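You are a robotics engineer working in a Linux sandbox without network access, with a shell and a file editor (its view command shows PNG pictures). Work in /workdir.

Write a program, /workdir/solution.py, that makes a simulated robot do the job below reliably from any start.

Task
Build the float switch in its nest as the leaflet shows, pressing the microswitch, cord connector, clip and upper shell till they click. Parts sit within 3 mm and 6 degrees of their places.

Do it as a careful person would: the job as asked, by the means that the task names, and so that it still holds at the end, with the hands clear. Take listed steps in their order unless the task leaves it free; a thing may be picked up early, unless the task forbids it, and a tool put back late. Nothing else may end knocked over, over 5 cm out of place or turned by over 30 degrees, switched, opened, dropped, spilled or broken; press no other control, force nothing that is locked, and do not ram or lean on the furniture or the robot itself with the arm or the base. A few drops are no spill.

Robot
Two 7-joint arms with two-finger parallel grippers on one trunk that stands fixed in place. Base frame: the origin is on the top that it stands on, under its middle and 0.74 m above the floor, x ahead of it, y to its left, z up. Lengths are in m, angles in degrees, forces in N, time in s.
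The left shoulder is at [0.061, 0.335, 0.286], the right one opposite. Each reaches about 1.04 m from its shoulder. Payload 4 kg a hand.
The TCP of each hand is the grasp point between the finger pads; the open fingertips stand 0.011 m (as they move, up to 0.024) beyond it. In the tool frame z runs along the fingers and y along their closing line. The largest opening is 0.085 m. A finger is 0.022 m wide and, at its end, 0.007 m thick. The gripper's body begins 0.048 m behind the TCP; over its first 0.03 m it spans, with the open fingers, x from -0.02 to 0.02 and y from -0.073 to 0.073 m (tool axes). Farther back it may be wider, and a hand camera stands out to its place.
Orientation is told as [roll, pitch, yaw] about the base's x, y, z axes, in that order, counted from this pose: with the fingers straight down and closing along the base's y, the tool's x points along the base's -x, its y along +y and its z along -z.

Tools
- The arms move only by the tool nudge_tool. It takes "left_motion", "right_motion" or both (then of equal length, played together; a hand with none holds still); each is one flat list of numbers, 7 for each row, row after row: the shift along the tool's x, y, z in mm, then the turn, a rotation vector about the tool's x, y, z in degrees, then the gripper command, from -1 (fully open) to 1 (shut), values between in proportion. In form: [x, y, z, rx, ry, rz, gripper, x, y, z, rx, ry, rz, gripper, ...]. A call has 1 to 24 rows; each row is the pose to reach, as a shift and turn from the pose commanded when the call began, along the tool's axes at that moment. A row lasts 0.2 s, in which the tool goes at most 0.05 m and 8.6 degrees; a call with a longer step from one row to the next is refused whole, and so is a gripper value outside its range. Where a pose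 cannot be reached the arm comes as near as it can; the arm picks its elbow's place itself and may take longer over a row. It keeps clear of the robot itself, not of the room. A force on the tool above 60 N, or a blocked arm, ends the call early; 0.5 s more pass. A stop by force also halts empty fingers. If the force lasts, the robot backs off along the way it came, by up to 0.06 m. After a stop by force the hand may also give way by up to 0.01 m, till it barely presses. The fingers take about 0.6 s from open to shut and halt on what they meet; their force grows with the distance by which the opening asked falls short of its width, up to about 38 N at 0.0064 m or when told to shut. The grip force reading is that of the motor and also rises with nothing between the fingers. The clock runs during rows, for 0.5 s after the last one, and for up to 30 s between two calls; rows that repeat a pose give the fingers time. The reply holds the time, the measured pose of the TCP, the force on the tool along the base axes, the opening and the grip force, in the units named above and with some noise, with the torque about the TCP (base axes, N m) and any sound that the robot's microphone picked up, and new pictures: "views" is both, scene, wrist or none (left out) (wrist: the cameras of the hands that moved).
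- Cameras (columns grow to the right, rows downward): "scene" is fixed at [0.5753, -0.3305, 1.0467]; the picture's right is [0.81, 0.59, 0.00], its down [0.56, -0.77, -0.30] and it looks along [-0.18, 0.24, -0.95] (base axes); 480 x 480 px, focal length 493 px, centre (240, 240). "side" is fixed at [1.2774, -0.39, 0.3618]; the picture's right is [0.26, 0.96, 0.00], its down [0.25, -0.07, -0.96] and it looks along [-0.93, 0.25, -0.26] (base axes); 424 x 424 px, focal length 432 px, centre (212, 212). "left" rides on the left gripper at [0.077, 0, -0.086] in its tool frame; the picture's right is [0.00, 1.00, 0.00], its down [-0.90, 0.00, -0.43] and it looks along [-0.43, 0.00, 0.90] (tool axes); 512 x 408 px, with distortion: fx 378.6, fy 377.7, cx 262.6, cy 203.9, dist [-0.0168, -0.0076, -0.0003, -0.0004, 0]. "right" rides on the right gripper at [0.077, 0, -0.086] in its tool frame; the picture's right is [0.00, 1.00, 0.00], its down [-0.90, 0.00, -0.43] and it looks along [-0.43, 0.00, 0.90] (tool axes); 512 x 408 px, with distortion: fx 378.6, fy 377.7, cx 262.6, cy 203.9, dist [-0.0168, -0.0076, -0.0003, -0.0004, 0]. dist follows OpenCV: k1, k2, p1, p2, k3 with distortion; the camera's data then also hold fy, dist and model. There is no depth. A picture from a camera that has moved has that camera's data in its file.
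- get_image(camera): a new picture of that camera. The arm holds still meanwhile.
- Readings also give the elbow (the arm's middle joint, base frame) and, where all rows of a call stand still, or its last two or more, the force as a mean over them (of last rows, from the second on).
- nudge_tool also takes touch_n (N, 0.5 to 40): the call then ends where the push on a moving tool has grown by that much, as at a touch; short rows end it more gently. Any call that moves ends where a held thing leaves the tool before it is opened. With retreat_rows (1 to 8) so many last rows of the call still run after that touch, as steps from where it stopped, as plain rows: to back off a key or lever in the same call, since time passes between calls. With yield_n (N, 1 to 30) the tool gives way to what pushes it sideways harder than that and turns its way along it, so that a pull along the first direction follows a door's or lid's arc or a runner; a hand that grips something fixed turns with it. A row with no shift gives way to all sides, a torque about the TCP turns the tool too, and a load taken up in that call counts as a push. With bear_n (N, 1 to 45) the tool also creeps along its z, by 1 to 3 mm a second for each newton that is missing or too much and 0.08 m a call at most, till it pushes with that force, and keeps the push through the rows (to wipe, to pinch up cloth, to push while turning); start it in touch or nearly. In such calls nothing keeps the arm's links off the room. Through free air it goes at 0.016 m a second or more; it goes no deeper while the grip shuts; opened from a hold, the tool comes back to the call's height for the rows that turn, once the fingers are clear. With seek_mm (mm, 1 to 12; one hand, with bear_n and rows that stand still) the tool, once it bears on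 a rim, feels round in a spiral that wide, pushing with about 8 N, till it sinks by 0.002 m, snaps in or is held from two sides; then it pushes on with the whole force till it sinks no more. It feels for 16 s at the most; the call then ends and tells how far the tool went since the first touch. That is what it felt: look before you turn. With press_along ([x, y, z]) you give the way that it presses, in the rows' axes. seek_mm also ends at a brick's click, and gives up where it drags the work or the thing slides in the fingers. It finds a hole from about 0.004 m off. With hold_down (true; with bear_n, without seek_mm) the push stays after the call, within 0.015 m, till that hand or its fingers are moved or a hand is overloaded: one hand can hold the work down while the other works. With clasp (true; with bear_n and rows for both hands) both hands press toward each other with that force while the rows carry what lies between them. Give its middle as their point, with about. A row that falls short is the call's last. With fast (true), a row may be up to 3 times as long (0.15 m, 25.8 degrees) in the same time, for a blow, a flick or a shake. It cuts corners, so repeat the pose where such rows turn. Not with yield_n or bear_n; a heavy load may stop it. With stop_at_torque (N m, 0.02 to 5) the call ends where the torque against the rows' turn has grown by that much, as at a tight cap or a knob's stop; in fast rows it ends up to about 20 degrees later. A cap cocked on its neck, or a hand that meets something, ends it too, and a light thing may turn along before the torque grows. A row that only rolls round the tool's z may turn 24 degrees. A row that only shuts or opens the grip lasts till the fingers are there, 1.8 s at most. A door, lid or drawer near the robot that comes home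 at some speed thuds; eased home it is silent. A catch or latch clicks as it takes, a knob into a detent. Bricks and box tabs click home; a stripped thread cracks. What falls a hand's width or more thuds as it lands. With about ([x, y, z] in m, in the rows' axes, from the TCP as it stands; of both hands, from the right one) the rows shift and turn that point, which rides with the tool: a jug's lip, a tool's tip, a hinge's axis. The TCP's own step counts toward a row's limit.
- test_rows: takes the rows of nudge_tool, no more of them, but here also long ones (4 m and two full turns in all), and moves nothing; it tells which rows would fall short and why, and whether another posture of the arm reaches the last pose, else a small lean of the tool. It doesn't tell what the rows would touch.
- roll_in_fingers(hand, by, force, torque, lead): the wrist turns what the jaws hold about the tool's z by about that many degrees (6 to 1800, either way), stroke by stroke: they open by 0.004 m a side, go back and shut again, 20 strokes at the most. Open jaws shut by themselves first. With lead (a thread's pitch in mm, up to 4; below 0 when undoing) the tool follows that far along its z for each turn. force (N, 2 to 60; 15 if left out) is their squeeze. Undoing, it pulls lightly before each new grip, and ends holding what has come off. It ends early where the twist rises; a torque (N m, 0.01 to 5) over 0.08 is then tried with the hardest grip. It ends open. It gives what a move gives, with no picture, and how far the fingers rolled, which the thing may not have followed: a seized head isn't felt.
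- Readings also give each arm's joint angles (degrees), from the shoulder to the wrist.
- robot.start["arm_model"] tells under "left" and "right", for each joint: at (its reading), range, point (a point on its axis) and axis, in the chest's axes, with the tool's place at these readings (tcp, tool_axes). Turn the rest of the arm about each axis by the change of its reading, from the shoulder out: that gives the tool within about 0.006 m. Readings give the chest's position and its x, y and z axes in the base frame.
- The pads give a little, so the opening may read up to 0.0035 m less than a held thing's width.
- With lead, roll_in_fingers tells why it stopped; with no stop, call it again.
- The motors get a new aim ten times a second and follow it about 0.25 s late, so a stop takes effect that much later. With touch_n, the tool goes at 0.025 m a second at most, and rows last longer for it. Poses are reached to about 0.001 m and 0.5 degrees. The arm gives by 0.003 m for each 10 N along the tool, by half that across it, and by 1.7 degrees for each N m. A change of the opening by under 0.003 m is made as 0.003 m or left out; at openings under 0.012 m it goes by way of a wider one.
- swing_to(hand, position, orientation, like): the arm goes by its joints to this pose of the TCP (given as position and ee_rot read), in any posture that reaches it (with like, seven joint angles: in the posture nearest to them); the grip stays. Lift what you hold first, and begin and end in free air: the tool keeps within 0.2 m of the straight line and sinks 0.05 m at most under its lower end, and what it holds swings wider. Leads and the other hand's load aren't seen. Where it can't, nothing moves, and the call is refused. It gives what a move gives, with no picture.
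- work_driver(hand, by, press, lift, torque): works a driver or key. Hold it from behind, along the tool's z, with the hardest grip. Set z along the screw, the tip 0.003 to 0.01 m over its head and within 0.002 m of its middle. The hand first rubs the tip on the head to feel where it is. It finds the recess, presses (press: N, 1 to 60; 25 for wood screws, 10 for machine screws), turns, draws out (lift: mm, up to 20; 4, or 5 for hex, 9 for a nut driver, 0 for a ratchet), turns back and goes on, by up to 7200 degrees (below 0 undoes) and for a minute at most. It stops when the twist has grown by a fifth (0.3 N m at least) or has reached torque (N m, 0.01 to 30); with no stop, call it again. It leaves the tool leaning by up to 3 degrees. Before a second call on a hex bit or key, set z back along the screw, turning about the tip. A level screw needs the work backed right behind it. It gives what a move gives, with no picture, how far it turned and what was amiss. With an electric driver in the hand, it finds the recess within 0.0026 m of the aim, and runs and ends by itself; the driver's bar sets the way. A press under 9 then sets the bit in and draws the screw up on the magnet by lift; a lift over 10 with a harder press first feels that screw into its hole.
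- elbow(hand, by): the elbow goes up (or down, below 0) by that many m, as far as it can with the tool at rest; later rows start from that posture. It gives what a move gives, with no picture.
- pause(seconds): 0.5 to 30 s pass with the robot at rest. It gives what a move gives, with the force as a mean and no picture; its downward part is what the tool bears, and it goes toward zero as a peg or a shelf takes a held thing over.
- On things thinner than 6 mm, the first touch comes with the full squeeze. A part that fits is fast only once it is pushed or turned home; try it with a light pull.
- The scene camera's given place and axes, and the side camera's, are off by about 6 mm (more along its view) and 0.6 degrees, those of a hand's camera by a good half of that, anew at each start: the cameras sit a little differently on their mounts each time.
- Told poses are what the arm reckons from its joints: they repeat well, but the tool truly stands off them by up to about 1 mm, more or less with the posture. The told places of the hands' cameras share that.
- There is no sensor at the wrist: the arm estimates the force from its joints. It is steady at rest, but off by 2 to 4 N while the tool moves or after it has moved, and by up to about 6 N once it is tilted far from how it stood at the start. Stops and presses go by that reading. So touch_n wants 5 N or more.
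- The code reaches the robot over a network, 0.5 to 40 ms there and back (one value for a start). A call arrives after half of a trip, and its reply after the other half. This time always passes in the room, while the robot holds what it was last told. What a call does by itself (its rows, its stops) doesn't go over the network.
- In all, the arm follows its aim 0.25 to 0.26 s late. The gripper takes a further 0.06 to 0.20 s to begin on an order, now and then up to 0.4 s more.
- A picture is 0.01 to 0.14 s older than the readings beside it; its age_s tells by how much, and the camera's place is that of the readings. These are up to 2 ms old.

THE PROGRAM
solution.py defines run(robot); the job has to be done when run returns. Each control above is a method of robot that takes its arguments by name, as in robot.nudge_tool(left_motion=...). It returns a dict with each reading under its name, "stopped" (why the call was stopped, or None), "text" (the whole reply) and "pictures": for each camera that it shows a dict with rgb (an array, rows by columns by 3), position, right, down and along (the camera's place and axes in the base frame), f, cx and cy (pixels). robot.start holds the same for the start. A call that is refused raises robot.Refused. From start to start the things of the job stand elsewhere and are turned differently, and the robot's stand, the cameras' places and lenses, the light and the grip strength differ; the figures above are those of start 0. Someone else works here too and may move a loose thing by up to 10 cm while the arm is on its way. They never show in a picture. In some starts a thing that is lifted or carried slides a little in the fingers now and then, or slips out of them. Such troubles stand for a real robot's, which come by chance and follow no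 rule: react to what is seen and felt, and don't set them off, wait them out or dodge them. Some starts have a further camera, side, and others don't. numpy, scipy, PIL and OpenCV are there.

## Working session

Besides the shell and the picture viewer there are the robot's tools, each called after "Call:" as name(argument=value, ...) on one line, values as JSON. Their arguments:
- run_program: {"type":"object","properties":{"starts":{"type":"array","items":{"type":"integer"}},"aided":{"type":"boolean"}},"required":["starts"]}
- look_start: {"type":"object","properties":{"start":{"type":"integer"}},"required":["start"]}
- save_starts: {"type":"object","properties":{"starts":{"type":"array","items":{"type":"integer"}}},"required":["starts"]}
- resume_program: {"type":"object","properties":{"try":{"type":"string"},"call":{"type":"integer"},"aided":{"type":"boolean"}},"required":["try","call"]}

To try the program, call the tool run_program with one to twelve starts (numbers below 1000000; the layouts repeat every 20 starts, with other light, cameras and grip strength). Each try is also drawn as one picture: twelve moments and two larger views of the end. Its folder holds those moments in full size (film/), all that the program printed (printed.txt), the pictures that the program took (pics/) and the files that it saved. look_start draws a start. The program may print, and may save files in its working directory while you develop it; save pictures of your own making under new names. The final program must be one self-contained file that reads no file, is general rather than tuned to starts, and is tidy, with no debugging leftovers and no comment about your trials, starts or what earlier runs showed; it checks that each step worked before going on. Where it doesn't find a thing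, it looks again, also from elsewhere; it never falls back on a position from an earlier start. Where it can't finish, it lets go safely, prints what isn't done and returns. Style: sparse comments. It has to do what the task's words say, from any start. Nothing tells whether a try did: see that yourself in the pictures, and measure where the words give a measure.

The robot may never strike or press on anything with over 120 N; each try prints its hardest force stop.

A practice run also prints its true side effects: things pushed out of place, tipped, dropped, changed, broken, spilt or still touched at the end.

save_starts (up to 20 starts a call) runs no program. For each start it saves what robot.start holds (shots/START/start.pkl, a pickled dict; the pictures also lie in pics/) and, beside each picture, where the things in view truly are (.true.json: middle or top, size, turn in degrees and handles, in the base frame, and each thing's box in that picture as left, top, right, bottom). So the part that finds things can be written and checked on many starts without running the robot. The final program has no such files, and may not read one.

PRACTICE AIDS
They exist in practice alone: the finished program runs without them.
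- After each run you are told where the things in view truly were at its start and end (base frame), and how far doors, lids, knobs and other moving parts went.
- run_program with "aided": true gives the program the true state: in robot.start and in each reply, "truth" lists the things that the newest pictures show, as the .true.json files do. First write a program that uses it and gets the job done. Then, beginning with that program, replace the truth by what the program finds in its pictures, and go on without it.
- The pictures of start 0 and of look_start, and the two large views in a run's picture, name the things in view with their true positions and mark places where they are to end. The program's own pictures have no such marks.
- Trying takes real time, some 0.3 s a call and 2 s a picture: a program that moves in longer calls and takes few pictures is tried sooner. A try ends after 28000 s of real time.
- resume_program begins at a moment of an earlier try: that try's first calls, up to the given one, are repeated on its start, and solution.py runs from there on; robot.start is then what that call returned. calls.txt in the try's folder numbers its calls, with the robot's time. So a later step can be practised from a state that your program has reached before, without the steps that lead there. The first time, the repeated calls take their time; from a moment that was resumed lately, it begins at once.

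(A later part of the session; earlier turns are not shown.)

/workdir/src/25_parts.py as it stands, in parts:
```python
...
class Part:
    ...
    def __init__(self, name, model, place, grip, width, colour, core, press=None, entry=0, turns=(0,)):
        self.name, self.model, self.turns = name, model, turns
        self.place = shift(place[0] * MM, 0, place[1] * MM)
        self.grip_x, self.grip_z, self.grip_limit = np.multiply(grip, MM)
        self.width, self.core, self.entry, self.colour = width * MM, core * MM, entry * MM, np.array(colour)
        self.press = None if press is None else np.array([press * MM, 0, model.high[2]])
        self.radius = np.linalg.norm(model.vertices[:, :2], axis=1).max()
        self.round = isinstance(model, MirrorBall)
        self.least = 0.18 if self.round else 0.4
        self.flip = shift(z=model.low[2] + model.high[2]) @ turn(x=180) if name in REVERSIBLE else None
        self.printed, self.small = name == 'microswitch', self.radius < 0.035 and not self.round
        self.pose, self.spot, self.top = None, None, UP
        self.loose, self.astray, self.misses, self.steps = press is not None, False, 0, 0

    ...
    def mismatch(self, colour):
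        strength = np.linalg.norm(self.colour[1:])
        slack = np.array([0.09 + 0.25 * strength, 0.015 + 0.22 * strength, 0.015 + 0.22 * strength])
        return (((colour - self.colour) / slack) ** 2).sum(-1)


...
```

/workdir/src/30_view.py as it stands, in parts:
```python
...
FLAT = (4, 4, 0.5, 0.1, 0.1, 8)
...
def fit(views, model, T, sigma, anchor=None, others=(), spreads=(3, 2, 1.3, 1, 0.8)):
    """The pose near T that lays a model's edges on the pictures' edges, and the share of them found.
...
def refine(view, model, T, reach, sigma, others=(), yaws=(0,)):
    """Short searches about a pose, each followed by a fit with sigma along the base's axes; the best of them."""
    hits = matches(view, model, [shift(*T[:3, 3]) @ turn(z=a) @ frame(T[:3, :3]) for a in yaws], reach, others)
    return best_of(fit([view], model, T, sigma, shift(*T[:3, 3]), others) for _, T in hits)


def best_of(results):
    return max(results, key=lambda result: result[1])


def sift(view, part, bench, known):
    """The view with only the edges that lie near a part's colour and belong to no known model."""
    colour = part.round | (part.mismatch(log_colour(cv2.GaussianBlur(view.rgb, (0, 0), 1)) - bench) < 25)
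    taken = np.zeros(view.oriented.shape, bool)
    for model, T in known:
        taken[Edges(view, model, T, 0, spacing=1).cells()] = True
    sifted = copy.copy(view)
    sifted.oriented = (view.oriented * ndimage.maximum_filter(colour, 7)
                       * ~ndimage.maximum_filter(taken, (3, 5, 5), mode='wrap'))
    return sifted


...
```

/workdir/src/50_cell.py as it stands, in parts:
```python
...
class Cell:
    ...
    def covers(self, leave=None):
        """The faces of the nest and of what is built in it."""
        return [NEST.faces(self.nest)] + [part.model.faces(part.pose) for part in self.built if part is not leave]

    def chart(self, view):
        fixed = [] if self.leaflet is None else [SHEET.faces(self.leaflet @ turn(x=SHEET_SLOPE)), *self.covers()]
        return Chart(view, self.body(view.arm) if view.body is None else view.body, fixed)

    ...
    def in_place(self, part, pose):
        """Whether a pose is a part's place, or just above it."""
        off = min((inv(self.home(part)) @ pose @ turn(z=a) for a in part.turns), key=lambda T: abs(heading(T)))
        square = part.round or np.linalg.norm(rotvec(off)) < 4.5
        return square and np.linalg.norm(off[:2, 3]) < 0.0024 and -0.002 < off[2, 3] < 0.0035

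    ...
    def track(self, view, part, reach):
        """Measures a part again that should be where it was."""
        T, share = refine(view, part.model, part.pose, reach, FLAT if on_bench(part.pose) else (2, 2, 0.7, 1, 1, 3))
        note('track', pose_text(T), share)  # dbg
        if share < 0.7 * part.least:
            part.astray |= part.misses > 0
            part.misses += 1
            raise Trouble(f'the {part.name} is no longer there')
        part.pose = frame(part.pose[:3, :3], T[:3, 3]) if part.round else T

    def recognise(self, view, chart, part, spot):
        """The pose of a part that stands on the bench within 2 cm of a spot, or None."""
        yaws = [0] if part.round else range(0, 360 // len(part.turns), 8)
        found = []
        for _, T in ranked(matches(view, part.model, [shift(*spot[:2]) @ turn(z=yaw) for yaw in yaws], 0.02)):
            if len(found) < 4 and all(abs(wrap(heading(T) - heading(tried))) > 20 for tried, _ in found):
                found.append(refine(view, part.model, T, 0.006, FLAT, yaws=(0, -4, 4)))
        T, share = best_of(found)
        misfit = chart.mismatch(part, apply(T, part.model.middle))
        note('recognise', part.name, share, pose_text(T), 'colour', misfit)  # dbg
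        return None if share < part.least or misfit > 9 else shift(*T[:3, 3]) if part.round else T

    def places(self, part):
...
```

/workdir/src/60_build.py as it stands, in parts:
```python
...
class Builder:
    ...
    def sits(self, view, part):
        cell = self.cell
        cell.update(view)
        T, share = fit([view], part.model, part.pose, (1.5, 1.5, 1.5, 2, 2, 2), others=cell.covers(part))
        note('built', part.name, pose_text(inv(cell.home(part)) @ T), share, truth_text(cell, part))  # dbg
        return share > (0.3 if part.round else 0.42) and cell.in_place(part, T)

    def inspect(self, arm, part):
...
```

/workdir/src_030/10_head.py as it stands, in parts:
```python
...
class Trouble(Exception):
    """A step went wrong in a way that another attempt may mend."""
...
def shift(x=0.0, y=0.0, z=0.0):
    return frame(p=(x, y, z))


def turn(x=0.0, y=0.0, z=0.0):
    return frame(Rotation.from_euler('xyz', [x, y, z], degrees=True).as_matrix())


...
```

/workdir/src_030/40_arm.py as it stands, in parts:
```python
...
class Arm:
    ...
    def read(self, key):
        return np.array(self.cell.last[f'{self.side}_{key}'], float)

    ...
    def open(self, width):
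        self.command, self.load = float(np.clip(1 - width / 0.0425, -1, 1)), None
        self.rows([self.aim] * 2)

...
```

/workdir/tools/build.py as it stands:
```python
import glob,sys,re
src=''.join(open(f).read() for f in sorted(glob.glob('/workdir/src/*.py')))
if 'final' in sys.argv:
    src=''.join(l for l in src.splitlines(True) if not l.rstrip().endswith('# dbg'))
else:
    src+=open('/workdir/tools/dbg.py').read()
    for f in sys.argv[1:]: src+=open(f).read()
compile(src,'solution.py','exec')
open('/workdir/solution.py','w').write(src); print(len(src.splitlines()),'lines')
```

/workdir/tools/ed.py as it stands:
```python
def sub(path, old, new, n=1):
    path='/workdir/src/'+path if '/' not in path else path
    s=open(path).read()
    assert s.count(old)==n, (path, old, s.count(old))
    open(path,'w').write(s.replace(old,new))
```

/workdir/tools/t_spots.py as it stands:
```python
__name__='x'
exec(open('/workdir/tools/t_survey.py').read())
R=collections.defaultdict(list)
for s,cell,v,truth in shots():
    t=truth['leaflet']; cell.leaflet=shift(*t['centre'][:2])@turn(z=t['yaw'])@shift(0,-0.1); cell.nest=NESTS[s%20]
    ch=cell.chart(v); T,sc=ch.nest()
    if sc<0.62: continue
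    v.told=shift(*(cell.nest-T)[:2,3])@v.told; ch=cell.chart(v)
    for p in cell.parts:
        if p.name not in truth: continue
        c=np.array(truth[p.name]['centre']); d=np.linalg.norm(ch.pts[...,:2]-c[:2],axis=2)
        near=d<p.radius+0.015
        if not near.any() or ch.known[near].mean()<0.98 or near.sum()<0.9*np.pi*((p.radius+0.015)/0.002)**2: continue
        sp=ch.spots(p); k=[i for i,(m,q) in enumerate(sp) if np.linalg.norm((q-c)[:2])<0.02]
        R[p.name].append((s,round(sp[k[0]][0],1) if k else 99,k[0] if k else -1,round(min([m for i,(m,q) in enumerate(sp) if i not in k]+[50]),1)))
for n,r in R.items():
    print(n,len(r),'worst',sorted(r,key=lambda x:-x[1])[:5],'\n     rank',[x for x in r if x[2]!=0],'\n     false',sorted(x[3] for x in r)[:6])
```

```bash
cd /workdir; (nohup python3 tools/t_spots.py > /tmp/spots.txt 2>&1 &) ; grep -h "^recognise.*colour" runs/0[23]*/notes.txt | awk '{for(i=1;i<=NF;i++) if($i ~ /^0\.[0-9]+$/){s=$i;break}; n=$2; if($3 !~ /^[0-9]/) n=n"_"$3; if(s>0.45) print n,$NF}' | sort -k1,1 -k2,2gr | awk '{c[$1]++; if(c[$1]<=6) a[$1]=a[$1]" "$2} END{for(k in a) print k,c[k],a[k]}'; grep "^recognise.*colour" runs/0[23]*/notes.txt | awk '$NF>4' | awk '{for(i=1;i<=NF;i++) if($i ~ /^0\.[0-9]+$/){s=$i;break}; if(s>0.4) print}'; uptime
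```

```text
clip 32  2.632 1.968 1.818 1.406 1.035 0.664
ball_cage 53  inf 4.076 2.588 2.327 2.207 2.204
microswitch 42  7.269 6.151 6.143 5.607 4.364 4.192
steel_ball 19  3.487 3.487 2.237 2.176 2.169 1.283
striker 51  11.823 10.423 9.957 9.903 8.691 4.891
upper_shell 63  3.567 2.922 2.46 2.38 1.807 1.777
lower_shell 38  2.431 2.431 1.451 1.37 0.555 0.513
cord_connector 40  3.376 2.484 2.33 2.186 2.142 1.784
runs/022_start18/notes.txt:recognise microswitch 0.761 (243.7 118.1 -0.0 | -0.0 -0.0 -42.0) colour 7.269
runs/022_start19/notes.txt:recognise microswitch 0.804 (554.2 76.9 -0.0 | 0.0 -0.0 -57.9) colour 4.192
runs/022_start20/notes.txt:recognise ball cage 0.415 (297.3 -40.0 0.0 | -0.0 -0.0 -157.3) colour 5.761
runs/022_start20/notes.txt:recognise ball cage 0.511 (297.5 -41.4 -0.0 | 0.0 0.0 49.4) colour inf
runs/025_start24/notes.txt:recognise striker 0.794 (370.6 -33.3 -0.0 | 0.0 0.0 -123.1) colour 4.891
runs/025_start24/notes.txt:recognise microswitch 0.853 (495.6 -166.8 -0.1 | -0.0 -0.0 162.4) colour 6.151
runs/027_start19/notes.txt:recognise microswitch 0.79 (554.4 76.9 -0.1 | 0.0 -0.0 -57.9) colour 4.364
runs/028_start25/notes.txt:recognise striker 0.797 (127.7 -214.8 -0.0 | 0.0 0.0 89.3) colour 4.429
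runs/028_start28/notes.txt:recognise striker 0.797 (271.7 -135.3 -0.0 | -0.0 0.0 107.1) colour 11.823
runs/028_start28/notes.txt:recognise striker 0.822 (271.6 -133.7 -0.0 | -0.0 0.0 107.3) colour 9.903
runs/028_start28/notes.txt:recognise striker 0.834 (271.5 -133.7 -0.0 | -0.0 0.0 107.7) colour 8.691
runs/028_start28/notes.txt:recognise striker 0.811 (270.9 -134.1 -0.0 | -0.0 0.0 107.5) colour 10.423
runs/028_start28/notes.txt:recognise striker 0.822 (271.5 -133.9 -0.0 | -0.0 -0.0 107.5) colour 9.957
runs/029_start29/notes.txt:recognise microswitch 0.833 (309.2 -130.4 -0.1 | -0.0 -0.0 108.9) colour 4.084
runs/029_start30/notes.txt:recognise microswitch 0.787 (347.6 14.0 -0.0 | -0.0 0.0 -107.7) colour 6.143
runs/029_start31/notes.txt:recognise steel ball 0.407 (426.8 37.0 0.0 | -0.0 -0.0 -2.9) colour 7.704
runs/030_start34/notes.txt:recognise microswitch 0.633 (485.1 -215.5 -0.0 | 0.0 0.0 -148.1) colour 5.607
runs/030_start35/notes.txt:recognise striker 0.796 (411.8 -199.5 -0.0 | 0.0 0.0 49.8) colour 4.08
runs/030_start37/notes.txt:recognise microswitch 0.712 (189.2 19.9 0.1 | -0.0 -0.0 31.5) colour 4.143
runs/030_start41/notes.txt:recognise ball cage 0.715 (292.6 -183.1 -0.2 | -0.0 -0.0 87.4) colour 4.076
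 03:51:34 up  6:48,  0 users,  load average: 1.14, 1.11, 1.15
```

```bash
cd /workdir; cat > /tmp/e.py <<'EOF'
exec(open('tools/ed.py').read())
sub('src/25_parts.py','''        self.printed, self.small''','''        self.half_turn = shift(*model.middle) @ turn(z=180) @ shift(*-model.middle)
        self.printed, self.small''')
sub('src/30_view.py','''def sift(''','''def backward(view, part, T, share, others=()):
    """Whether a picture shows a part rather the other way round than in a pose that has some share of its edges."""
    return len(part.turns) == 1 and fit([view], part.model, T @ part.half_turn, (1.5,) * 6, others=others)[1] > share + 0.04


def sift(''')
sub('src/50_cell.py','''        if share < 0.7 * part.least:
            part.astray |= part.misses > 0
            part.misses += 1
            raise Trouble(f'the {part.name} is no longer there')''','''        if share < 0.7 * part.least or backward(view, part, T, share):
            part.astray |= part.misses > 0
            part.misses += 1
            raise Trouble(f'the {part.name} is not as it was seen')''')
sub('src/50_cell.py','''        T, share = best_of(found)
        misfit = chart.mismatch(''','''        T, share = best_of(found + [refine(view, part.model, best_of(found)[0] @ part.half_turn, 0.003, FLAT)])
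        misfit = chart.mismatch(''')
sub('src/50_cell.py','''        return None if share < part.least or misfit > 9 else shift(*T[:3, 3]) if part.round else T
''','''        if share < part.least or misfit > (25 if share > 0.65 else 9):
            return None
        return shift(*T[:3, 3]) if part.round else T
''')
sub('src/60_build.py','''        return share > (0.3 if part.round else 0.42) and cell.in_place(part, T)
''','''        return (share > (0.3 if part.round else 0.42) and cell.in_place(part, T)
                and not backward(view, part, T, share, cell.covers(part)))
''')
EOF
python3 /tmp/e.py; grep -h "^built steel" runs/0[23]*/notes.txt | awk '{print $10}' | sort -g | head -12 | tr '\n' ' '; echo; for n in "lower shell" microswitch "cord connector" "ball cage" striker clip "upper shell"; do echo -n "$n: "; grep -h "^built $n" runs/0{28,29,30}*/notes.txt | sed 's/.*) \([0-9.]*\) .*/\1/' | sort -g | head -6 | tr '\n' ' '; echo; done; cat /tmp/spots.txt
```

```text
-0.3) -0.3) -0.2) -0.2) -0.2) -0.2) -0.0) -0.0) -0.0) -0.0) 0.0) 0.0) 
lower shell: 0.658 0.675 0.691 0.711 0.721 0.755 
microswitch: 0.561 0.577 0.579 0.602 0.603 0.606 
cord connector: 0.636 0.656 0.669 0.684 0.695 0.698 
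ball cage: 0.553 0.663 0.7 0.714 0.716 0.726 
striker: 0.611 0.661 0.719 0.747 0.756 0.758 
clip: 0.528 0.571 0.592 0.664 0.685 0.707 
upper shell: 0.658 0.691 0.728 0.805 0.831 0.834 
```

```bash
cd /workdir; grep "^built steel" runs/0{27,28,29,30}*/notes.txt | cut -c6-120; sleep 240; cat /tmp/spots.txt
```

```text
027_start19/notes.txt:built steel ball (-0.2 -0.0 0.4 | -0.7 -0.0 0.2) 0.687 TRUE c(-22.4 -1.0 17.0) yaw -26 tilt 1
028_start25/notes.txt:built steel ball (0.3 0.3 0.3 | -0.6 -0.1 0.1) 0.636 TRUE c(-20.1 0.9 16.8) yaw -177 tilt 4 z
028_start26/notes.txt:built steel ball (0.4 -0.1 0.2 | -1.5 -0.7 0.4) 0.721 TRUE c(-20.1 0.0 17.2) yaw -153 tilt 19
028_start27/notes.txt:built steel ball (0.3 0.0 0.4 | -1.0 -0.3 0.3) 0.667 TRUE c(-21.0 0.4 16.8) yaw 96 tilt 11 z 
029_start31/notes.txt:built steel ball (-0.4 0.1 0.6 | -0.4 -0.3 0.1) 0.667 TRUE c(-22.3 -0.1 18.1) yaw 125 tilt 34
029_start32/notes.txt:built steel ball (-0.3 -0.1 0.1 | 0.2 -0.5 -0.0) 0.544 TRUE c(-21.9 -0.4 17.9) yaw -137 tilt 
030_start34/notes.txt:built steel ball (0.3 0.1 0.5 | -0.7 -0.3 0.2) 0.671 
030_start35/notes.txt:built steel ball (-0.1 0.1 -0.2 | 0.1 0.1 0.0) 0.316 
030_start37/notes.txt:built steel ball (0.4 -0.1 0.2 | -0.2 0.1 -0.0) 0.499 
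030_start38/notes.txt:built steel ball (0.3 -0.1 0.4 | -0.5 -0.0 0.1) 0.705 
030_start39/notes.txt:built steel ball (-0.0 0.0 0.5 | -0.9 0.1 0.2) 0.683 
030_start41/notes.txt:built steel ball (-0.4 -0.3 0.3 | -0.8 -0.3 0.3) 0.703 
030_start42/notes.txt:built steel ball (0.2 -0.4 -0.1 | -1.0 -0.4 0.3) 0.71 
030_start43/notes.txt:built steel ball (-0.3 -0.1 0.2 | -0.9 -0.4 0.3) 0.723 
030_start44/notes.txt:built steel ball (-0.1 0.0 -0.0 | 0.1 0.1 -0.0) 0.454 
030_start47/notes.txt:built steel ball (-0.0 0.4 0.4 | 0.1 -0.2 0.1) 0.667 
```

```bash
cd /workdir; python3 tools/build.py; cat /tmp/spots.txt; pgrep -f t_spots
```

```text
1906 lines
```

Call:
run_program(starts=[33,40,45,46,48,49,50,51,52,53,54,55])

```text
start 33: the program ran to its end; ended at 366 s after 246 calls; force stops 0; side effects: none; picture: runs/036_start33/film.png
truly, at the start (base frame, m): lower shell middle [0.205, -0.054, 0.009], turned 39.0 degrees; ball cage middle [0.423, -0.169, 0.008], turned 173.0 degrees; striker middle [0.498, 0.039, 0.01], turned 77.0 degrees; steel ball middle [0.535, -0.177, 0.01], turned 5.0 degrees; microswitch middle [0.43, 0.088, 0.005], turned 129.0 degrees; cord connector middle [0.308, -0.059, 0.008], turned 164.0 degrees; cage clip middle [0.623, 0.032, 0.008], turned -50.0 degrees; upper shell middle [0.322, -0.212, 0.014], turned 157.0 degrees; leaflet middle [0.468, 0.313, 0.133], turned 8.0 degrees
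truly, at the end (base frame, m): lower shell middle [0.452, -0.05, 0.017], turned 0.0 degrees; ball cage middle [0.435, -0.05, 0.02], turned 0.0 degrees; striker middle [0.457, -0.051, 0.025], turned 0.0 degrees; steel ball middle [0.431, -0.051, 0.024], turned -36.0 degrees; microswitch middle [0.474, -0.05, 0.023], turned 0.0 degrees; cord connector middle [0.51, -0.05, 0.022], turned 0.0 degrees; cage clip middle [0.435, -0.05, 0.032], turned 0.0 degrees; upper shell middle [0.452, -0.05, 0.032], turned 0.0 degrees
The float switch is built.
END sim time 365.5 calls 246 real 320

start 40: the program ran to its end; ended at 422 s after 271 calls; force stops 0; side effects: none; picture: runs/036_start40/film.png
truly, at the start (base frame, m): lower shell middle [0.15, 0.067, 0.009], turned -81.0 degrees; ball cage middle [0.26, -0.038, 0.008], turned 13.0 degrees; striker middle [0.405, -0.215, 0.01], turned -114.0 degrees; steel ball middle [0.501, -0.2, 0.01], turned -26.0 degrees; microswitch middle [0.28, -0.171, 0.005], turned 154.0 degrees; cord connector middle [0.424, 0.046, 0.008], turned -91.0 degrees; cage clip middle [0.721, -0.03, 0.008], turned 28.0 degrees; upper shell middle [0.514, -0.35, 0.014], turned -64.0 degrees; leaflet middle [0.433, 0.254, 0.133], turned -5.0 degrees
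truly, at the end (base frame, m): lower shell middle [0.452, -0.1, 0.017], turned 0.0 degrees; ball cage middle [0.434, -0.1, 0.02], turned 0.0 degrees; striker middle [0.456, -0.1, 0.025], turned -1.0 degrees; steel ball middle [0.431, -0.1, 0.024], turned -6.0 degrees; microswitch middle [0.474, -0.1, 0.023], turned 0.0 degrees; cord connector middle [0.51, -0.101, 0.022], turned -1.0 degrees; cage clip middle [0.434, -0.1, 0.032], turned 180.0 degrees; upper shell middle [0.452, -0.1, 0.032], turned 0.0 degrees
The float switch is built.
END sim time 421.8 calls 271 real 367

start 45: the program ran to its end; ended at 610 s after 364 calls; force stops 0; side effects: none; picture: runs/036_start45/film.png
truly, at the start (base frame, m): lower shell middle [0.007, -0.187, 0.009], turned 12.0 degrees; ball cage middle [0.406, -0.355, 0.008], turned 54.0 degrees; striker middle [0.128, -0.214, 0.01], turned 89.0 degrees; steel ball middle [0.228, -0.368, 0.01], turned -153.0 degrees; microswitch middle [0.268, -0.091, 0.005], turned -126.0 degrees; cord connector middle [0.501, -0.311, 0.008], turned 19.0 degrees; cage clip middle [0.365, -0.154, 0.008], turned 108.0 degrees; upper shell middle [0.296, -0.534, 0.014], turned 110.0 degrees; leaflet middle [0.544, -0.04, 0.133], turned -53.0 degrees
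truly, at the end (base frame, m): lower shell middle [0.284, -0.284, 0.017], turned -45.0 degrees; ball cage middle [0.271, -0.272, 0.02], turned -45.0 degrees; striker middle [0.287, -0.287, 0.025], turned -45.0 degrees; microswitch middle [0.3, -0.3, 0.023], turned -45.0 degrees; cord connector middle [0.325, -0.325, 0.022], turned -45.0 degrees; cage clip middle [0.271, -0.272, 0.032], turned 135.0 degrees; upper shell middle [0.284, -0.284, 0.032], turned -45.0 degrees
The float switch is built.
END sim time 609.8 calls 364 real 498

start 46: the program ran to its end; ended at 452 s after 282 calls; force stops 0; side effects: none; picture: runs/036_start46/film.png
truly, at the start (base frame, m): lower shell middle [0.236, 0.009, 0.009], turned -178.0 degrees; ball cage middle [0.338, -0.026, 0.008], turned -172.0 degrees; striker middle [0.258, -0.158, 0.01], turned -166.0 degrees; steel ball middle [0.606, 0.062, 0.01], turned -115.0 degrees; microswitch middle [0.328, 0.138, 0.005], turned 106.0 degrees; cord connector middle [0.605, -0.143, 0.008], turned -152.0 degrees; cage clip middle [0.399, -0.219, 0.008], turned 163.0 degrees; upper shell middle [0.809, -0.122, 0.014], turned -49.0 degrees; leaflet middle [0.594, 0.275, 0.133], turned 19.0 degrees
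truly, at the end (base frame, m): lower shell middle [0.502, -0.05, 0.017], turned 0.0 degrees; ball cage middle [0.485, -0.05, 0.02], turned 0.0 degrees; striker middle [0.506, -0.05, 0.025], turned -1.0 degrees; steel ball middle [0.481, -0.05, 0.024], turned -114.0 degrees; microswitch middle [0.524, -0.05, 0.023], turned 0.0 degrees; cord connector middle [0.56, -0.05, 0.022], turned -1.0 degrees; cage clip middle [0.485, -0.05, 0.032], turned -180.0 degrees; upper shell middle [0.502, -0.05, 0.032], turned 0.0 degrees
Trouble: the striker is not as it was seen
The float switch is built.
END sim time 451.8 calls 282 real 381

start 48: the program ran to its end; ended at 370 s after 253 calls; force stops 0; side effects: none; picture: runs/036_start48/film.png
truly, at the start (base frame, m): lower shell middle [0.147, -0.121, 0.009], turned -99.0 degrees; ball cage middle [0.419, 0.028, 0.008], turned 77.0 degrees; striker middle [0.272, -0.134, 0.01], turned 108.0 degrees; steel ball middle [0.472, -0.055, 0.01], turned -112.0 degrees; microswitch middle [0.081, -0.164, 0.005], turned -112.0 degrees; cord connector middle [0.31, 0.033, 0.008], turned 69.0 degrees; cage clip middle [0.508, 0.067, 0.008], turned 62.0 degrees; upper shell middle [0.406, -0.206, 0.014], turned -16.0 degrees; leaflet middle [0.42, 0.278, 0.133], turned 11.0 degrees
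truly, at the end (base frame, m): lower shell middle [0.302, -0.05, 0.017], turned 0.0 degrees; ball cage middle [0.284, -0.051, 0.02], turned 0.0 degrees; striker middle [0.305, -0.051, 0.025], turned 0.0 degrees; steel ball middle [0.281, -0.05, 0.024], turned -72.0 degrees; microswitch middle [0.324, -0.05, 0.023], turned 0.0 degrees; cord connector middle [0.36, -0.05, 0.022], turned 0.0 degrees; cage clip middle [0.284, -0.051, 0.032], turned 0.0 degrees; upper shell middle [0.302, -0.05, 0.032], turned 0.0 degrees
Trouble: the cord connector is not as it was seen
The float switch is built.
END sim time 370.4 calls 253 real 324

start 49: the program ran to its end; ended at 409 s after 268 calls; force stops 0; side effects: none; picture: runs/036_start49/film.png
truly, at the start (base frame, m): lower shell middle [0.504, -0.241, 0.009], turned 126.0 degrees; ball cage middle [0.555, 0.078, 0.008], turned -6.0 degrees; striker middle [0.375, -0.085, 0.01], turned -69.0 degrees; steel ball middle [0.677, 0.06, 0.01], turned 129.0 degrees; microswitch middle [0.31, -0.132, 0.005], turned 109.0 degrees; cord connector middle [0.44, 0.091, 0.008], turned -137.0 degrees; cage clip middle [0.348, 0.07, 0.008], turned -179.0 degrees; upper shell middle [0.745, -0.131, 0.014], turned -144.0 degrees; leaflet middle [0.419, 0.281, 0.133], turned -3.0 degrees
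truly, at the end (base frame, m): lower shell middle [0.502, -0.05, 0.017], turned 0.0 degrees; ball cage middle [0.484, -0.05, 0.02], turned 0.0 degrees; striker middle [0.506, -0.05, 0.025], turned 0.0 degrees; steel ball middle [0.481, -0.05, 0.024], turned 89.0 degrees; microswitch middle [0.524, -0.05, 0.023], turned 0.0 degrees; cord connector middle [0.56, -0.051, 0.022], turned -1.0 degrees; cage clip middle [0.484, -0.05, 0.032], turned -180.0 degrees; upper shell middle [0.502, -0.05, 0.032], turned 0.0 degrees
The float switch is built.
END sim time 409.1 calls 268 real 362

start 50: the program ran to its end; ended at 370 s after 252 calls; force stops 0; side effects: none; picture: runs/036_start50/film.png
truly, at the start (base frame, m): lower shell middle [0.419, -0.272, 0.009], turned 52.0 degrees; ball cage middle [0.341, -0.119, 0.008], turned -131.0 degrees; striker middle [0.573, -0.243, 0.01], turned -49.0 degrees; steel ball middle [0.362, -0.034, 0.01], turned 143.0 degrees; microswitch middle [0.347, 0.017, 0.005], turned -108.0 degrees; cord connector middle [0.508, 0.103, 0.008], turned -127.0 degrees; cage clip middle [0.571, 0.132, 0.008], turned -149.0 degrees; upper shell middle [0.646, 0.026, 0.014], turned -164.0 degrees; leaflet middle [0.495, 0.282, 0.133], turned 2.0 degrees
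truly, at the end (base frame, m): lower shell middle [0.452, -0.05, 0.017], turned 0.0 degrees; ball cage middle [0.434, -0.049, 0.02], turned 0.0 degrees; striker middle [0.456, -0.05, 0.025], turned -1.0 degrees; steel ball middle [0.431, -0.05, 0.024], turned 143.0 degrees; microswitch middle [0.474, -0.05, 0.023], turned 0.0 degrees; cord connector middle [0.51, -0.05, 0.022], turned -1.0 degrees; cage clip middle [0.434, -0.049, 0.032], turned 179.0 degrees; upper shell middle [0.452, -0.05, 0.032], turned 0.0 degrees
The float switch is built.
END sim time 369.7 calls 252 real 322

start 51: the program ran to its end; ended at 382 s after 258 calls; force stops 0; side effects: none; picture: runs/036_start51/film.png
truly, at the start (base frame, m): lower shell middle [0.148, -0.037, 0.009], turned 17.0 degrees; ball cage middle [0.41, -0.188, 0.008], turned -98.0 degrees; striker middle [0.365, 0.165, 0.01], turned -84.0 degrees; steel ball middle [0.426, 0.037, 0.01], turned -87.0 degrees; microswitch middle [0.488, 0.064, 0.005], turned -58.0 degrees; cord connector middle [0.64, -0.213, 0.008], turned 23.0 degrees; cage clip middle [0.298, -0.176, 0.008], turned 52.0 degrees; upper shell middle [0.638, -0.002, 0.014], turned 47.0 degrees; leaflet middle [0.393, 0.312, 0.133], turned -6.0 degrees
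truly, at the end (base frame, m): lower shell middle [0.402, -0.05, 0.017], turned 0.0 degrees; ball cage middle [0.385, -0.051, 0.02], turned 0.0 degrees; striker middle [0.406, -0.05, 0.025], turned 1.0 degrees; steel ball middle [0.381, -0.05, 0.024], turned -87.0 degrees; microswitch middle [0.425, -0.05, 0.023], turned 0.0 degrees; cord connector middle [0.46, -0.05, 0.022], turned 0.0 degrees; cage clip middle [0.385, -0.051, 0.032], turned 0.0 degrees; upper shell middle [0.402, -0.05, 0.032], turned 0.0 degrees
The float switch is built.
END sim time 382.4 calls 258 real 330

start 52: the program ran to its end; ended at 382 s after 243 calls; force stops 0; side effects: none; picture: runs/036_start52/film.png
truly, at the start (base frame, m): lower shell middle [0.138, -0.203, 0.009], turned -117.0 degrees; ball cage middle [0.45, -0.228, 0.008], turned -19.0 degrees; striker middle [0.379, 0.117, 0.01], turned -3.0 degrees; steel ball middle [0.262, -0.474, 0.01], turned 11.0 degrees; microswitch middle [0.317, 0.034, 0.005], turned 127.0 degrees; cord connector middle [0.345, -0.281, 0.008], turned 117.0 degrees; cage clip middle [0.213, 0.026, 0.008], turned 60.0 degrees; upper shell middle [0.416, -0.097, 0.014], turned 70.0 degrees; leaflet middle [0.653, -0.168, 0.133], turned -72.0 degrees
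truly, at the end (base frame, m): lower shell middle [0.3, -0.152, 0.017], turned -90.0 degrees; ball cage middle [0.3, -0.135, 0.02], turned -90.0 degrees; striker middle [0.3, -0.156, 0.025], turned -90.0 degrees; steel ball middle [0.3, -0.131, 0.024], turned 1.0 degrees; microswitch middle [0.3, -0.175, 0.023], turned -91.0 degrees; cord connector middle [0.299, -0.21, 0.022], turned -90.0 degrees; cage clip middle [0.3, -0.135, 0.032], turned 90.0 degrees; upper shell middle [0.3, -0.152, 0.032], turned -91.0 degrees
The float switch is built.
END sim time 381.9 calls 243 real 341

start 53: the program ran to its end; ended at 357 s after 242 calls; force stops 0; side effects: none; picture: runs/036_start53/film.png
truly, at the start (base frame, m): lower shell middle [0.205, -0.054, 0.009], turned 39.0 degrees; ball cage middle [0.423, -0.169, 0.008], turned 173.0 degrees; striker middle [0.498, 0.039, 0.01], turned 77.0 degrees; steel ball middle [0.535, -0.177, 0.01], turned 5.0 degrees; microswitch middle [0.43, 0.088, 0.005], turned 129.0 degrees; cord connector middle [0.308, -0.059, 0.008], turned 164.0 degrees; cage clip middle [0.623, 0.032, 0.008], turned -50.0 degrees; upper shell middle [0.322, -0.212, 0.014], turned 157.0 degrees; leaflet middle [0.468, 0.313, 0.133], turned 8.0 degrees
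truly, at the end (base frame, m): lower shell middle [0.452, -0.05, 0.017], turned -1.0 degrees; ball cage middle [0.434, -0.05, 0.02], turned -1.0 degrees; striker middle [0.456, -0.051, 0.025], turned -1.0 degrees; steel ball middle [0.43, -0.05, 0.024], turned 4.0 degrees; microswitch middle [0.474, -0.05, 0.023], turned 0.0 degrees; cord connector middle [0.51, -0.051, 0.022], turned 0.0 degrees; cage clip middle [0.434, -0.05, 0.032], turned 0.0 degrees; upper shell middle [0.452, -0.05, 0.032], turned -1.0 degrees
The float switch is built.
END sim time 357.0 calls 242 real 315

start 54: the program ran to its end; ended at 438 s after 279 calls; force stops 0; side effects: none; picture: runs/036_start54/film.png
truly, at the start (base frame, m): lower shell middle [0.333, -0.12, 0.009], turned 136.0 degrees; ball cage middle [0.175, -0.073, 0.008], turned -61.0 degrees; striker middle [0.651, 0.001, 0.01], turned 92.0 degrees; steel ball middle [0.726, -0.235, 0.01], turned -139.0 degrees; microswitch middle [0.539, -0.152, 0.005], turned -144.0 degrees; cord connector middle [0.526, -0.218, 0.008], turned 38.0 degrees; cage clip middle [0.375, 0.062, 0.008], turned 57.0 degrees; upper shell middle [0.754, -0.021, 0.014], turned 97.0 degrees; leaflet middle [0.472, 0.294, 0.133], turned -6.0 degrees
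truly, at the end (base frame, m): lower shell middle [0.502, -0.05, 0.017], turned 0.0 degrees; ball cage middle [0.485, -0.05, 0.02], turned 0.0 degrees; striker middle [0.507, -0.049, 0.025], turned 0.0 degrees; steel ball middle [0.482, -0.05, 0.024], turned -99.0 degrees; microswitch middle [0.524, -0.05, 0.023], turned 0.0 degrees; cord connector middle [0.56, -0.05, 0.022], turned 0.0 degrees; cage clip middle [0.485, -0.05, 0.032], turned 0.0 degrees; upper shell middle [0.502, -0.05, 0.032], turned 0.0 degrees
Trouble: the lower shell is not as it was seen
The float switch is built.
END sim time 438.1 calls 277 real 376

start 55: the program ran to its end; ended at 654 s after 372 calls; force stops 0; side effects: none; picture: runs/036_start55/film.png
truly, at the start (base frame, m): lower shell middle [0.294, -0.111, 0.009], turned 132.0 degrees; ball cage middle [0.295, -0.382, 0.008], turned -80.0 degrees; striker middle [0.412, -0.199, 0.01], turned 49.0 degrees; steel ball middle [0.392, -0.329, 0.01], turned 20.0 degrees; microswitch middle [0.125, -0.1, 0.005], turned -22.0 degrees; cord connector middle [0.424, -0.392, 0.008], turned -27.0 degrees; cage clip middle [0.18, -0.315, 0.008], turned 138.0 degrees; upper shell middle [0.512, -0.293, 0.014], turned 62.0 degrees; leaflet middle [0.497, 0.011, 0.133], turned -39.0 degrees
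truly, at the end (base frame, m): lower shell middle [0.213, -0.213, 0.017], turned -45.0 degrees; ball cage middle [0.201, -0.201, 0.02], turned -45.0 degrees; striker middle [0.216, -0.216, 0.025], turned -44.0 degrees; steel ball middle [0.199, -0.198, 0.024], turned -170.0 degrees; microswitch middle [0.229, -0.229, 0.023], turned -45.0 degrees; cord connector middle [0.255, -0.254, 0.022], turned -45.0 degrees; cage clip middle [0.201, -0.201, 0.032], turned 135.0 degrees; upper shell middle [0.213, -0.213, 0.032], turned -45.0 degrees
Trouble: the microswitch is not as it was seen
The float switch is built.
END sim time 653.8 calls 371 real 530
```

```bash
cd /workdir; cat /tmp/spots.txt; python3 tools/rep.py 36 36 | cut -c1-170; sed -n '/===== steel/,/===== upper/p' runs/036_start45/notes.txt | cut -c1-190
```

```text
## 036_start33 DONE snaps 4 ['END sim time 365.5 calls 246 real 320']
    cord connector : SLID (0.9 -0.0 -2.0 | 0.0 -2.5 -0.0) kept 0.435 free 0.7 px 3.979
    upper shell : down (0.7 0.3 2.1 | -0.2 -0.1 -0.0) [-2.  -0.9  5.8] proud 2.301
## 036_start40 DONE snaps 4 ['END sim time 421.8 calls 271 real 367']
    lower shell : SLID (1.3 -0.1 -1.3 | -0.1 3.4 -0.3) kept 0.366 free 0.64 px 7.148
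    clip : grasp (8, 0) False right width 0.033 lie 0.0
    clip : set down at (638.0 -49.1 0.0 | 0.0 0.0 0.0)
    clip : astray clip score 19.614 share 0.762 [638.4 -48.8   6.7] yaw -179.838 lean 0.003
## 036_start45 DONE snaps 4 ['END sim time 609.8 calls 364 real 498']
    ball cage : grasp (0, 0) False right width 0.027 lie 0.0
    ball cage : set down at (446.0 -276.0 0.0 | 0.0 0.0 -44.9)
    ball cage : astray ball cage score 18.605 share 0.654 [ 446.4 -276.3    7.3] yaw -44.758 lean 0.012
    ball cage : grasp (0, 0) False right width 0.027 lie 0.0
    ball cage : set down at (422.0 -252.0 0.0 | 0.0 0.0 -44.9)
    ball cage : astray ball cage score 18.534 share 0.669 [ 422.3 -251.4    7.4] yaw -45.129 lean 0.019
    striker : grasp (8, 0) False left width 0.018 lie 0.0
    striker : set down at (181.8 -203.8 -0.2 | 0.0 0.0 -45.0)
    striker : astray striker score 12.262 share 0.84 [ 182.4 -204.2    9.8] yaw -46.694 lean 179.994
    steel ball : grasp (-8, 0) False left width 0.019 lie 0.0
    steel ball : set down at (374.0 -252.0 -0.0 | 0.0 0.0 -45.0)
    steel ball : astray steel ball score 5.058 share 0.475 [ 374.2 -252.8    9.1] yaw -0.836 lean 0.002
    clip : down (0.8 -0.2 6.7 | 0.1 0.0 0.0) [ 0.1 -1.   0.7] proud 6.682
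    upper shell : grasp (0, 0) False right width 0.057 lie 0.0
    upper shell : set down at (446.3 -228.3 0.0 | 0.0 0.0 -45.0)
    upper shell : astray upper shell score 18.752 share 0.875 [ 446.5 -228.7   14.3] yaw -45.145 lean 0.029
## 036_start46 DONE snaps 4 ['END sim time 451.8 calls 282 real 381']
    cord connector : SLID (0.3 0.1 -1.6 | 0.0 -1.8 -0.3) kept 0.349 free 0.714 px 3.538
    striker : TROUBLE the striker is not as it was seen 225.6 149
    upper shell : grasp (0, 12) False right width 0.057 lie 0.0
    upper shell : set down at (710.4 -42.0 0.0 | 0.0 0.0 0.1)
    upper shell : astray upper shell score 20.11 share 0.938 [710.2 -41.7  14. ] yaw -0.105 lean 0.029
    upper shell : down (0.7 0.1 2.5 | 0.1 -0.3 -0.2) [1.  0.2 4.6] proud 2.784
## 036_start48 DONE snaps 4 ['END sim time 370.4 calls 253 real 324']
    microswitch : SLID (-0.2 0.0 -1.4 | 0.0 -1.5 0.1) kept 0.305 free 0.664 px 2.017
    cord connector : TROUBLE the cord connector is not as it was seen 130.2 85
    upper shell : SLID (1.1 0.3 -0.3 | 0.0 1.7 0.8) kept 0.289 free 0.8 px 4.768
    upper shell : down (0.2 -0.5 2.3 | -0.0 -0.2 0.0) [ 2.4 -1.1  4.8] proud 2.474
## 036_start49 DONE snaps 4 ['END sim time 409.1 calls 268 real 362']
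    upper shell : grasp (8, 0) False right width 0.057 lie 0.0
    upper shell : set down at (686.4 -37.0 0.0 | 0.0 0.0 0.0)
    upper shell : astray upper shell score 18.174 share 0.859 [686.  -36.9  13.5] yaw -0.855 lean 0.019
    upper shell : SLID (-0.1 0.1 0.0 | 0.0 -1.1 0.3) kept 0.561 free 0.773 px 1.476
## 036_start50 DONE snaps 4 ['END sim time 369.7 calls 252 real 322']
    upper shell : down (0.5 0.0 2.2 | 0.1 -0.1 -0.2) [-1.7  1.   3.9] proud 2.318
## 036_start51 DONE snaps 4 ['END sim time 382.4 calls 258 real 330']
    lower shell : grasp (16, 0) False left width 0.052 lie 0.0
    lower shell : set down at (182.5 -133.6 0.0 | 0.0 0.0 0.0)
    lower shell : astray lower shell score 31.47 share 0.783 [ 182.1 -134.7    8.7] yaw -0.039 lean 0.018
    upper shell : down (0.7 -0.1 2.2 | -0.1 -0.4 -0.2) [-1.5  0.9  7.3] proud 2.534
## 036_start52 DONE snaps 4 ['END sim time 381.9 calls 243 real 341']
    upper shell : down (0.3 0.3 2.5 | -0.0 -0.2 -0.1) [1.7 0.3 0.8] proud 2.651
## 036_start53 DONE snaps 4 ['END sim time 357.0 calls 242 real 315']
    upper shell : down (0.4 0.5 2.6 | -0.2 -0.1 -0.1) [-0.4  1.   1.6] proud 2.758
## 036_start54 DONE snaps 4 ['END sim time 438.1 calls 277 real 376']
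    lower shell : TROUBLE the lower shell is not as it was seen 32.1 22
    steel ball : SLID (-0.7 -0.3 0.5 | -0.0 -0.0 0.0) kept 0.297 free 0.431 px 2.62
    upper shell : grasp (-8, -6) False right width 0.057 lie 0.0
    upper shell : set down at (703.0 -150.6 0.0 | 0.0 0.0 -0.1)
    upper shell : astray upper shell score 18.774 share 0.886 [ 703.  -151.3   15.1] yaw -0.312 lean 0.005
## 036_start55 DONE snaps 4 ['END sim time 653.8 calls 371 real 530']
     : [nudge_tool t=3.0] left hand out of reach, approached as far as the arm can: row 3 (row 3: joint 6 at its end (1 is at the shoulder); short by 0.009 m and 0.0 degr
     : NOTE resync (0.3 -0.2 8.2 | 0.1 0.0 0.0)
    microswitch : TROUBLE the microswitch is not as it was seen 81.8 48
    microswitch : grasp (8, 0) False right width 0.028 lie 0.0
    microswitch : set down at (164.7 -59.4 0.0 | 0.0 0.0 -45.1)
    microswitch : astray microswitch score 13.889 share 0.802 [164.9 -59.4   4.7] yaw -44.945 lean 0.13
    cord connector : grasp (0, 0) False right width 0.016 lie 0.0
    cord connector : set down at (338.7 -328.1 0.0 | 0.0 0.0 135.0)
    cord connector : astray cord connector score 9.496 share 0.579 [ 338.9 -327.7    7.5] yaw 134.701 lean 179.993
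    ball cage : grasp (0, 0) False right width 0.027 lie 0.0
    ball cage : set down at (386.1 -135.5 0.0 | 0.0 0.0 -45.0)
    ball cage : astray ball cage score 19.507 share 0.705 [ 386.5 -135.1    7.7] yaw -44.955 lean 0.011
    steel ball : grasp (0, 0) False right width 0.019 lie 0.0
    steel ball : set down at (338.1 -303.5 -0.0 | 0.0 0.0 -45.0)
    steel ball : astray steel ball score 6.628 share 0.578 [ 338.7 -303.9    9.2] yaw -4.251 lean 0.0
    upper shell : grasp (0, 0) False right width 0.057 lie 0.0
    upper shell : set down at (189.0 -35.7 0.0 | 0.0 0.0 135.0)
    upper shell : astray upper shell score 19.539 share 0.909 [189.6 -35.   14.2] yaw 134.648 lean 0.009
    upper shell : SLID (0.4 -0.2 1.4 | 0.1 -3.7 -0.3) kept 0.61 free 0.905 px 1.956
    upper shell : down (0.7 -0.3 6.0 | 0.2 -4.0 -0.4) [-1.2  1.5  8.5] proud 9.435
===== steel ball 371.1 225
recognise steel ball 0.438 (228.2 -368.5 -0.0 | -0.0 0.0 6.5) colour 0.657
grasp (-8, 0) False left width 0.019 lie 0.0
track (228.3 -368.5 -0.1 | 0.0 0.0 -0.1) 0.507
track (228.2 -368.5 -0.1 | 0.0 0.0 -1.0) 0.483
gripped (228.0 -368.6 -0.2 | -0.0 0.1 0.0) 0.453 width 0.019 in hand (-0.0 0.0 0.1 | -0.2 0.0 -0.0)
set down at (374.0 -252.0 -0.0 | 0.0 0.0 -45.0)
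===== steel ball 400.3 240
guesses steel ball [3.36, 3.01, 2.51, 1.99, 1.95, 1.79, 1.77, 1.54]
astray steel ball score 5.058 share 0.475 [ 374.2 -252.8    9.1] yaw -0.836 lean 0.002 
astray took 0.48 views 242 244
grasp (0, 0) True left width 0.019 lie None
track (373.2 -252.2 -0.4 | -0.0 -0.0 19.4) 0.431
track (374.0 -252.7 -0.3 | 0.0 0.0 19.5) 0.512
gripped (374.1 -253.4 -0.3 | 0.0 0.1 20.0) 0.449 width 0.019 in hand (0.1 -0.0 0.1 | 0.1 -0.2 -0.2)
in hand (0.8 -0.0 -1.0 | 0.0 0.0 0.0) kept 0.414 free 0.49 px 0.574 0.019
in hand (-0.1 0.1 0.0 | -0.0 -0.0 -0.0) kept 0.48 free 0.492 px 0.396 0.019
nest moved (-0.2 -0.1 0.1 | 0.0 0.0 -0.0) 0.79 / lower shell (-0.2 -0.2 0.0 | -0.0 0.0 -0.0) 0.79 / ball cage (0.3 0.2 0.0 | -0.0 0.0 -0.2) 0.73
hover error (0.3 -0.1 47.8 | 0.1 -0.1 0.0)
in hand (0.4 0.1 -0.7 | -0.0 0.0 -0.0) kept 0.458 free 0.489 px 0.494 0.019
nest moved (0.1 -0.1 0.0 | 0.0 0.0 0.0) 0.83 / lower shell (-0.2 -0.3 0.0 | -0.0 0.0 -0.1) 0.77 / ball cage (0.3 0.2 0.0 | -0.0 0.0 -0.3) 0.69
hover error (0.2 0.2 22.2 | 0.1 -0.1 0.2)
in hand (0.0 0.0 -0.2 | 0.0 0.0 0.0) kept 0.444 free 0.458 px 0.289 0.019
down (0.1 -0.4 7.7 | 0.1 -0.2 0.2) [-1.1 -0.8 -0.9] proud 7.746
nest moved (-0.1 0.0 0.1 | 0.0 0.0 -0.0) 0.78 / lower shell (-0.2 -0.3 0.0 | -0.0 0.0 -0.1) 0.80 / ball cage (0.4 0.2 0.0 | -0.0 -0.0 -0.1) 0.76
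built steel ball (0.1 -0.4 -0.1 | -1.1 0.2 -0.3) 0.749 
===== clip 436.0 265
recognise clip 0.784 (364.7 -153.9 -0.1 | -0.0 0.0 107.7) colour 0.096
grasp (0, 0) True left width 0.033 lie None
track (365.1 -154.3 -0.0 | -0.0 0.0 107.8) 0.803
track (364.9 -154.1 -0.4 | -0.0 0.0 107.8) 0.829
gripped (364.7 -154.2 -0.5 | 0.0 0.2 107.9) 0.735 width 0.033 in hand (-0.5 0.0 0.3 | 0.1 0.3 0.0)
in hand (0.2 -0.0 -0.3 | 0.0 -0.2 -0.1) kept 0.709 free 0.72 px 0.173 0.033
in hand (-0.2 0.0 -0.2 | -0.0 0.2 0.1) kept 0.69 free 0.69 px 0.159 0.033
nest moved (0.3 -0.1 -0.1 | -0.0 -0.0 0.0) 0.94 / lower shell (0.1 -0.2 0.0 | -0.0 0.0 -0.1) 0.78 / ball cage (0.4 0.2 0.0 | 0.0 -0.0 -0.2) 0.78
hover error (-0.6 -0.1 42.1 | 0.1 0.1 -0.2)
in hand (-0.0 -0.0 -0.0 | -0.0 0.0 -0.0) kept 0.735 free 0.738 px 0.031 0.033
nest moved (0.0 0.0 -0.1 | 0.0 -0.0 -0.0) 0.94 / lower shell (0.1 -0.2 0.0 | -0.0 -0.0 -0.2) 0.78 / ball cage (0.4 0.2 0.0 | -0.0 -0.0 -0.3) 0.55
hover error (-0.1 -0.4 13.0 | 0.1 0.0 0.0)
   [nudge_tool t=464.9] stopped in row 14 (left hand): the force on the tool changed by as much as was asked; the commanded pose now lies on the row's line, as far along as the tool got
in hand (0.0 0.0 -0.0 | -0.0 -0.1 -0.0) kept 0.719 free 0.723 px 0.064 0.033
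down (0.8 -0.2 6.7 | 0.1 0.0 0.0) [ 0.1 -1.   0.7] proud 6.682
in hand (-0.0 -0.0 -0.0 | -0.0 0.1 0.0) kept 0.716 free 0.714 px 0.102 0.033
nest moved (0.1 0.1 0.2 | 0.0 -0.0 -0.0) 0.92 / lower shell (0.2 -0.2 0.0 | -0.0 -0.0 -0.2) 0.77 / ball cage (0.4 0.1 0.0 | 0.0 -0.0 -0.3) 0.67
hover error (-0.4 0.1 17.7 | 0.1 0.1 0.0)
in hand (-0.0 -0.0 -0.0 | -0.0 0.0 -0.0) kept 0.728 free 0.731 px 0.044 0.033
nest moved (-0.1 0.0 -0.1 | 0.0 -0.0 0.0) 0.95 / lower shell (0.2 -0.2 0.0 | 0.0 -0.0 -0.2) 0.78 / ball cage (0.4 0.1 0.0 | -0.0 -0.0 -0.3) 0.55
hover error (0.2 -0.3 13.0 | 0.1 0.1 0.1)
in hand (-0.0 0.0 -0.1 | -0.0 -0.1 -0.0) kept 0.711 free 0.715 px 0.232 0.033
down (0.5 -0.4 1.1 | 0.1 -0.1 0.1) [2.2 0.2 1.4] proud 1.136
nest moved (0.2 -0.1 -0.4 | -0.0 -0.0 0.0) 0.95 / lower shell (0.1 -0.2 0.0 | 0.0 0.0 -0.1) 0.77 / ball cage (0.4 0.1 0.0 | -0.0 0.0 -0.3) 0.28
built clip (0.7 -0.4 1.4 | 0.0 -0.5 -0.1) 0.801 
   [nudge_tool t=481.3] stopped in row 14 (left hand): the force on the tool changed by as much as was asked; the commanded pose now lies on the row's line, as far along as the tool got
press touch (-0.0 0.4 -0.6 | -0.0 0.2 -0.0) [ 1.4 -0.9  0.7]
push 0.01 [ 1.8 -2.3 11.8] (-0.4 0.2 -0.2 | -0.3 0.8 0.0)
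push 0.013 [ 2.  -2.1 15.5] (-0.7 -0.1 0.0 | -0.4 1.0 0.0)
push 0.016 [ 2.3 -1.3 19. ] (-1.0 -0.1 0.1 | -0.5 1.2 -0.1)
push 0.019 [ 2.2 -0.8 23. ] (-1.2 -0.1 0.2 | -0.5 1.3 -0.1)
push 0.022 [ 2.8 -1.5 26.6] (-1.8 -0.1 0.4 | -0.6 1.6 -0.1)
push 0.025 [ 3.3 -0.8 30.2] (-2.2 0.0 0.8 | -0.7 1.9 -0.1)
   [nudge_tool t=489.5] heard: snap
push 0.028 [ 4.  -1.6 32.6] (-2.0 -0.2 1.3 | -0.8 1.9 -0.1)
nest moved (-0.2 0.1 0.4 | 0.0 -0.0 0.0) 0.92 / lower shell (-0.2 -0.2 0.0 | -0.0 0.0 -0.1) 0.74 / ball cage (0.2 -0.2 0.0 | 0.0 -0.0 -0.4) 0.16
built clip (-0.3 -0.3 0.7 | 0.2 -0.8 -0.0) 0.749 
===== upper shell 494.0 308
```

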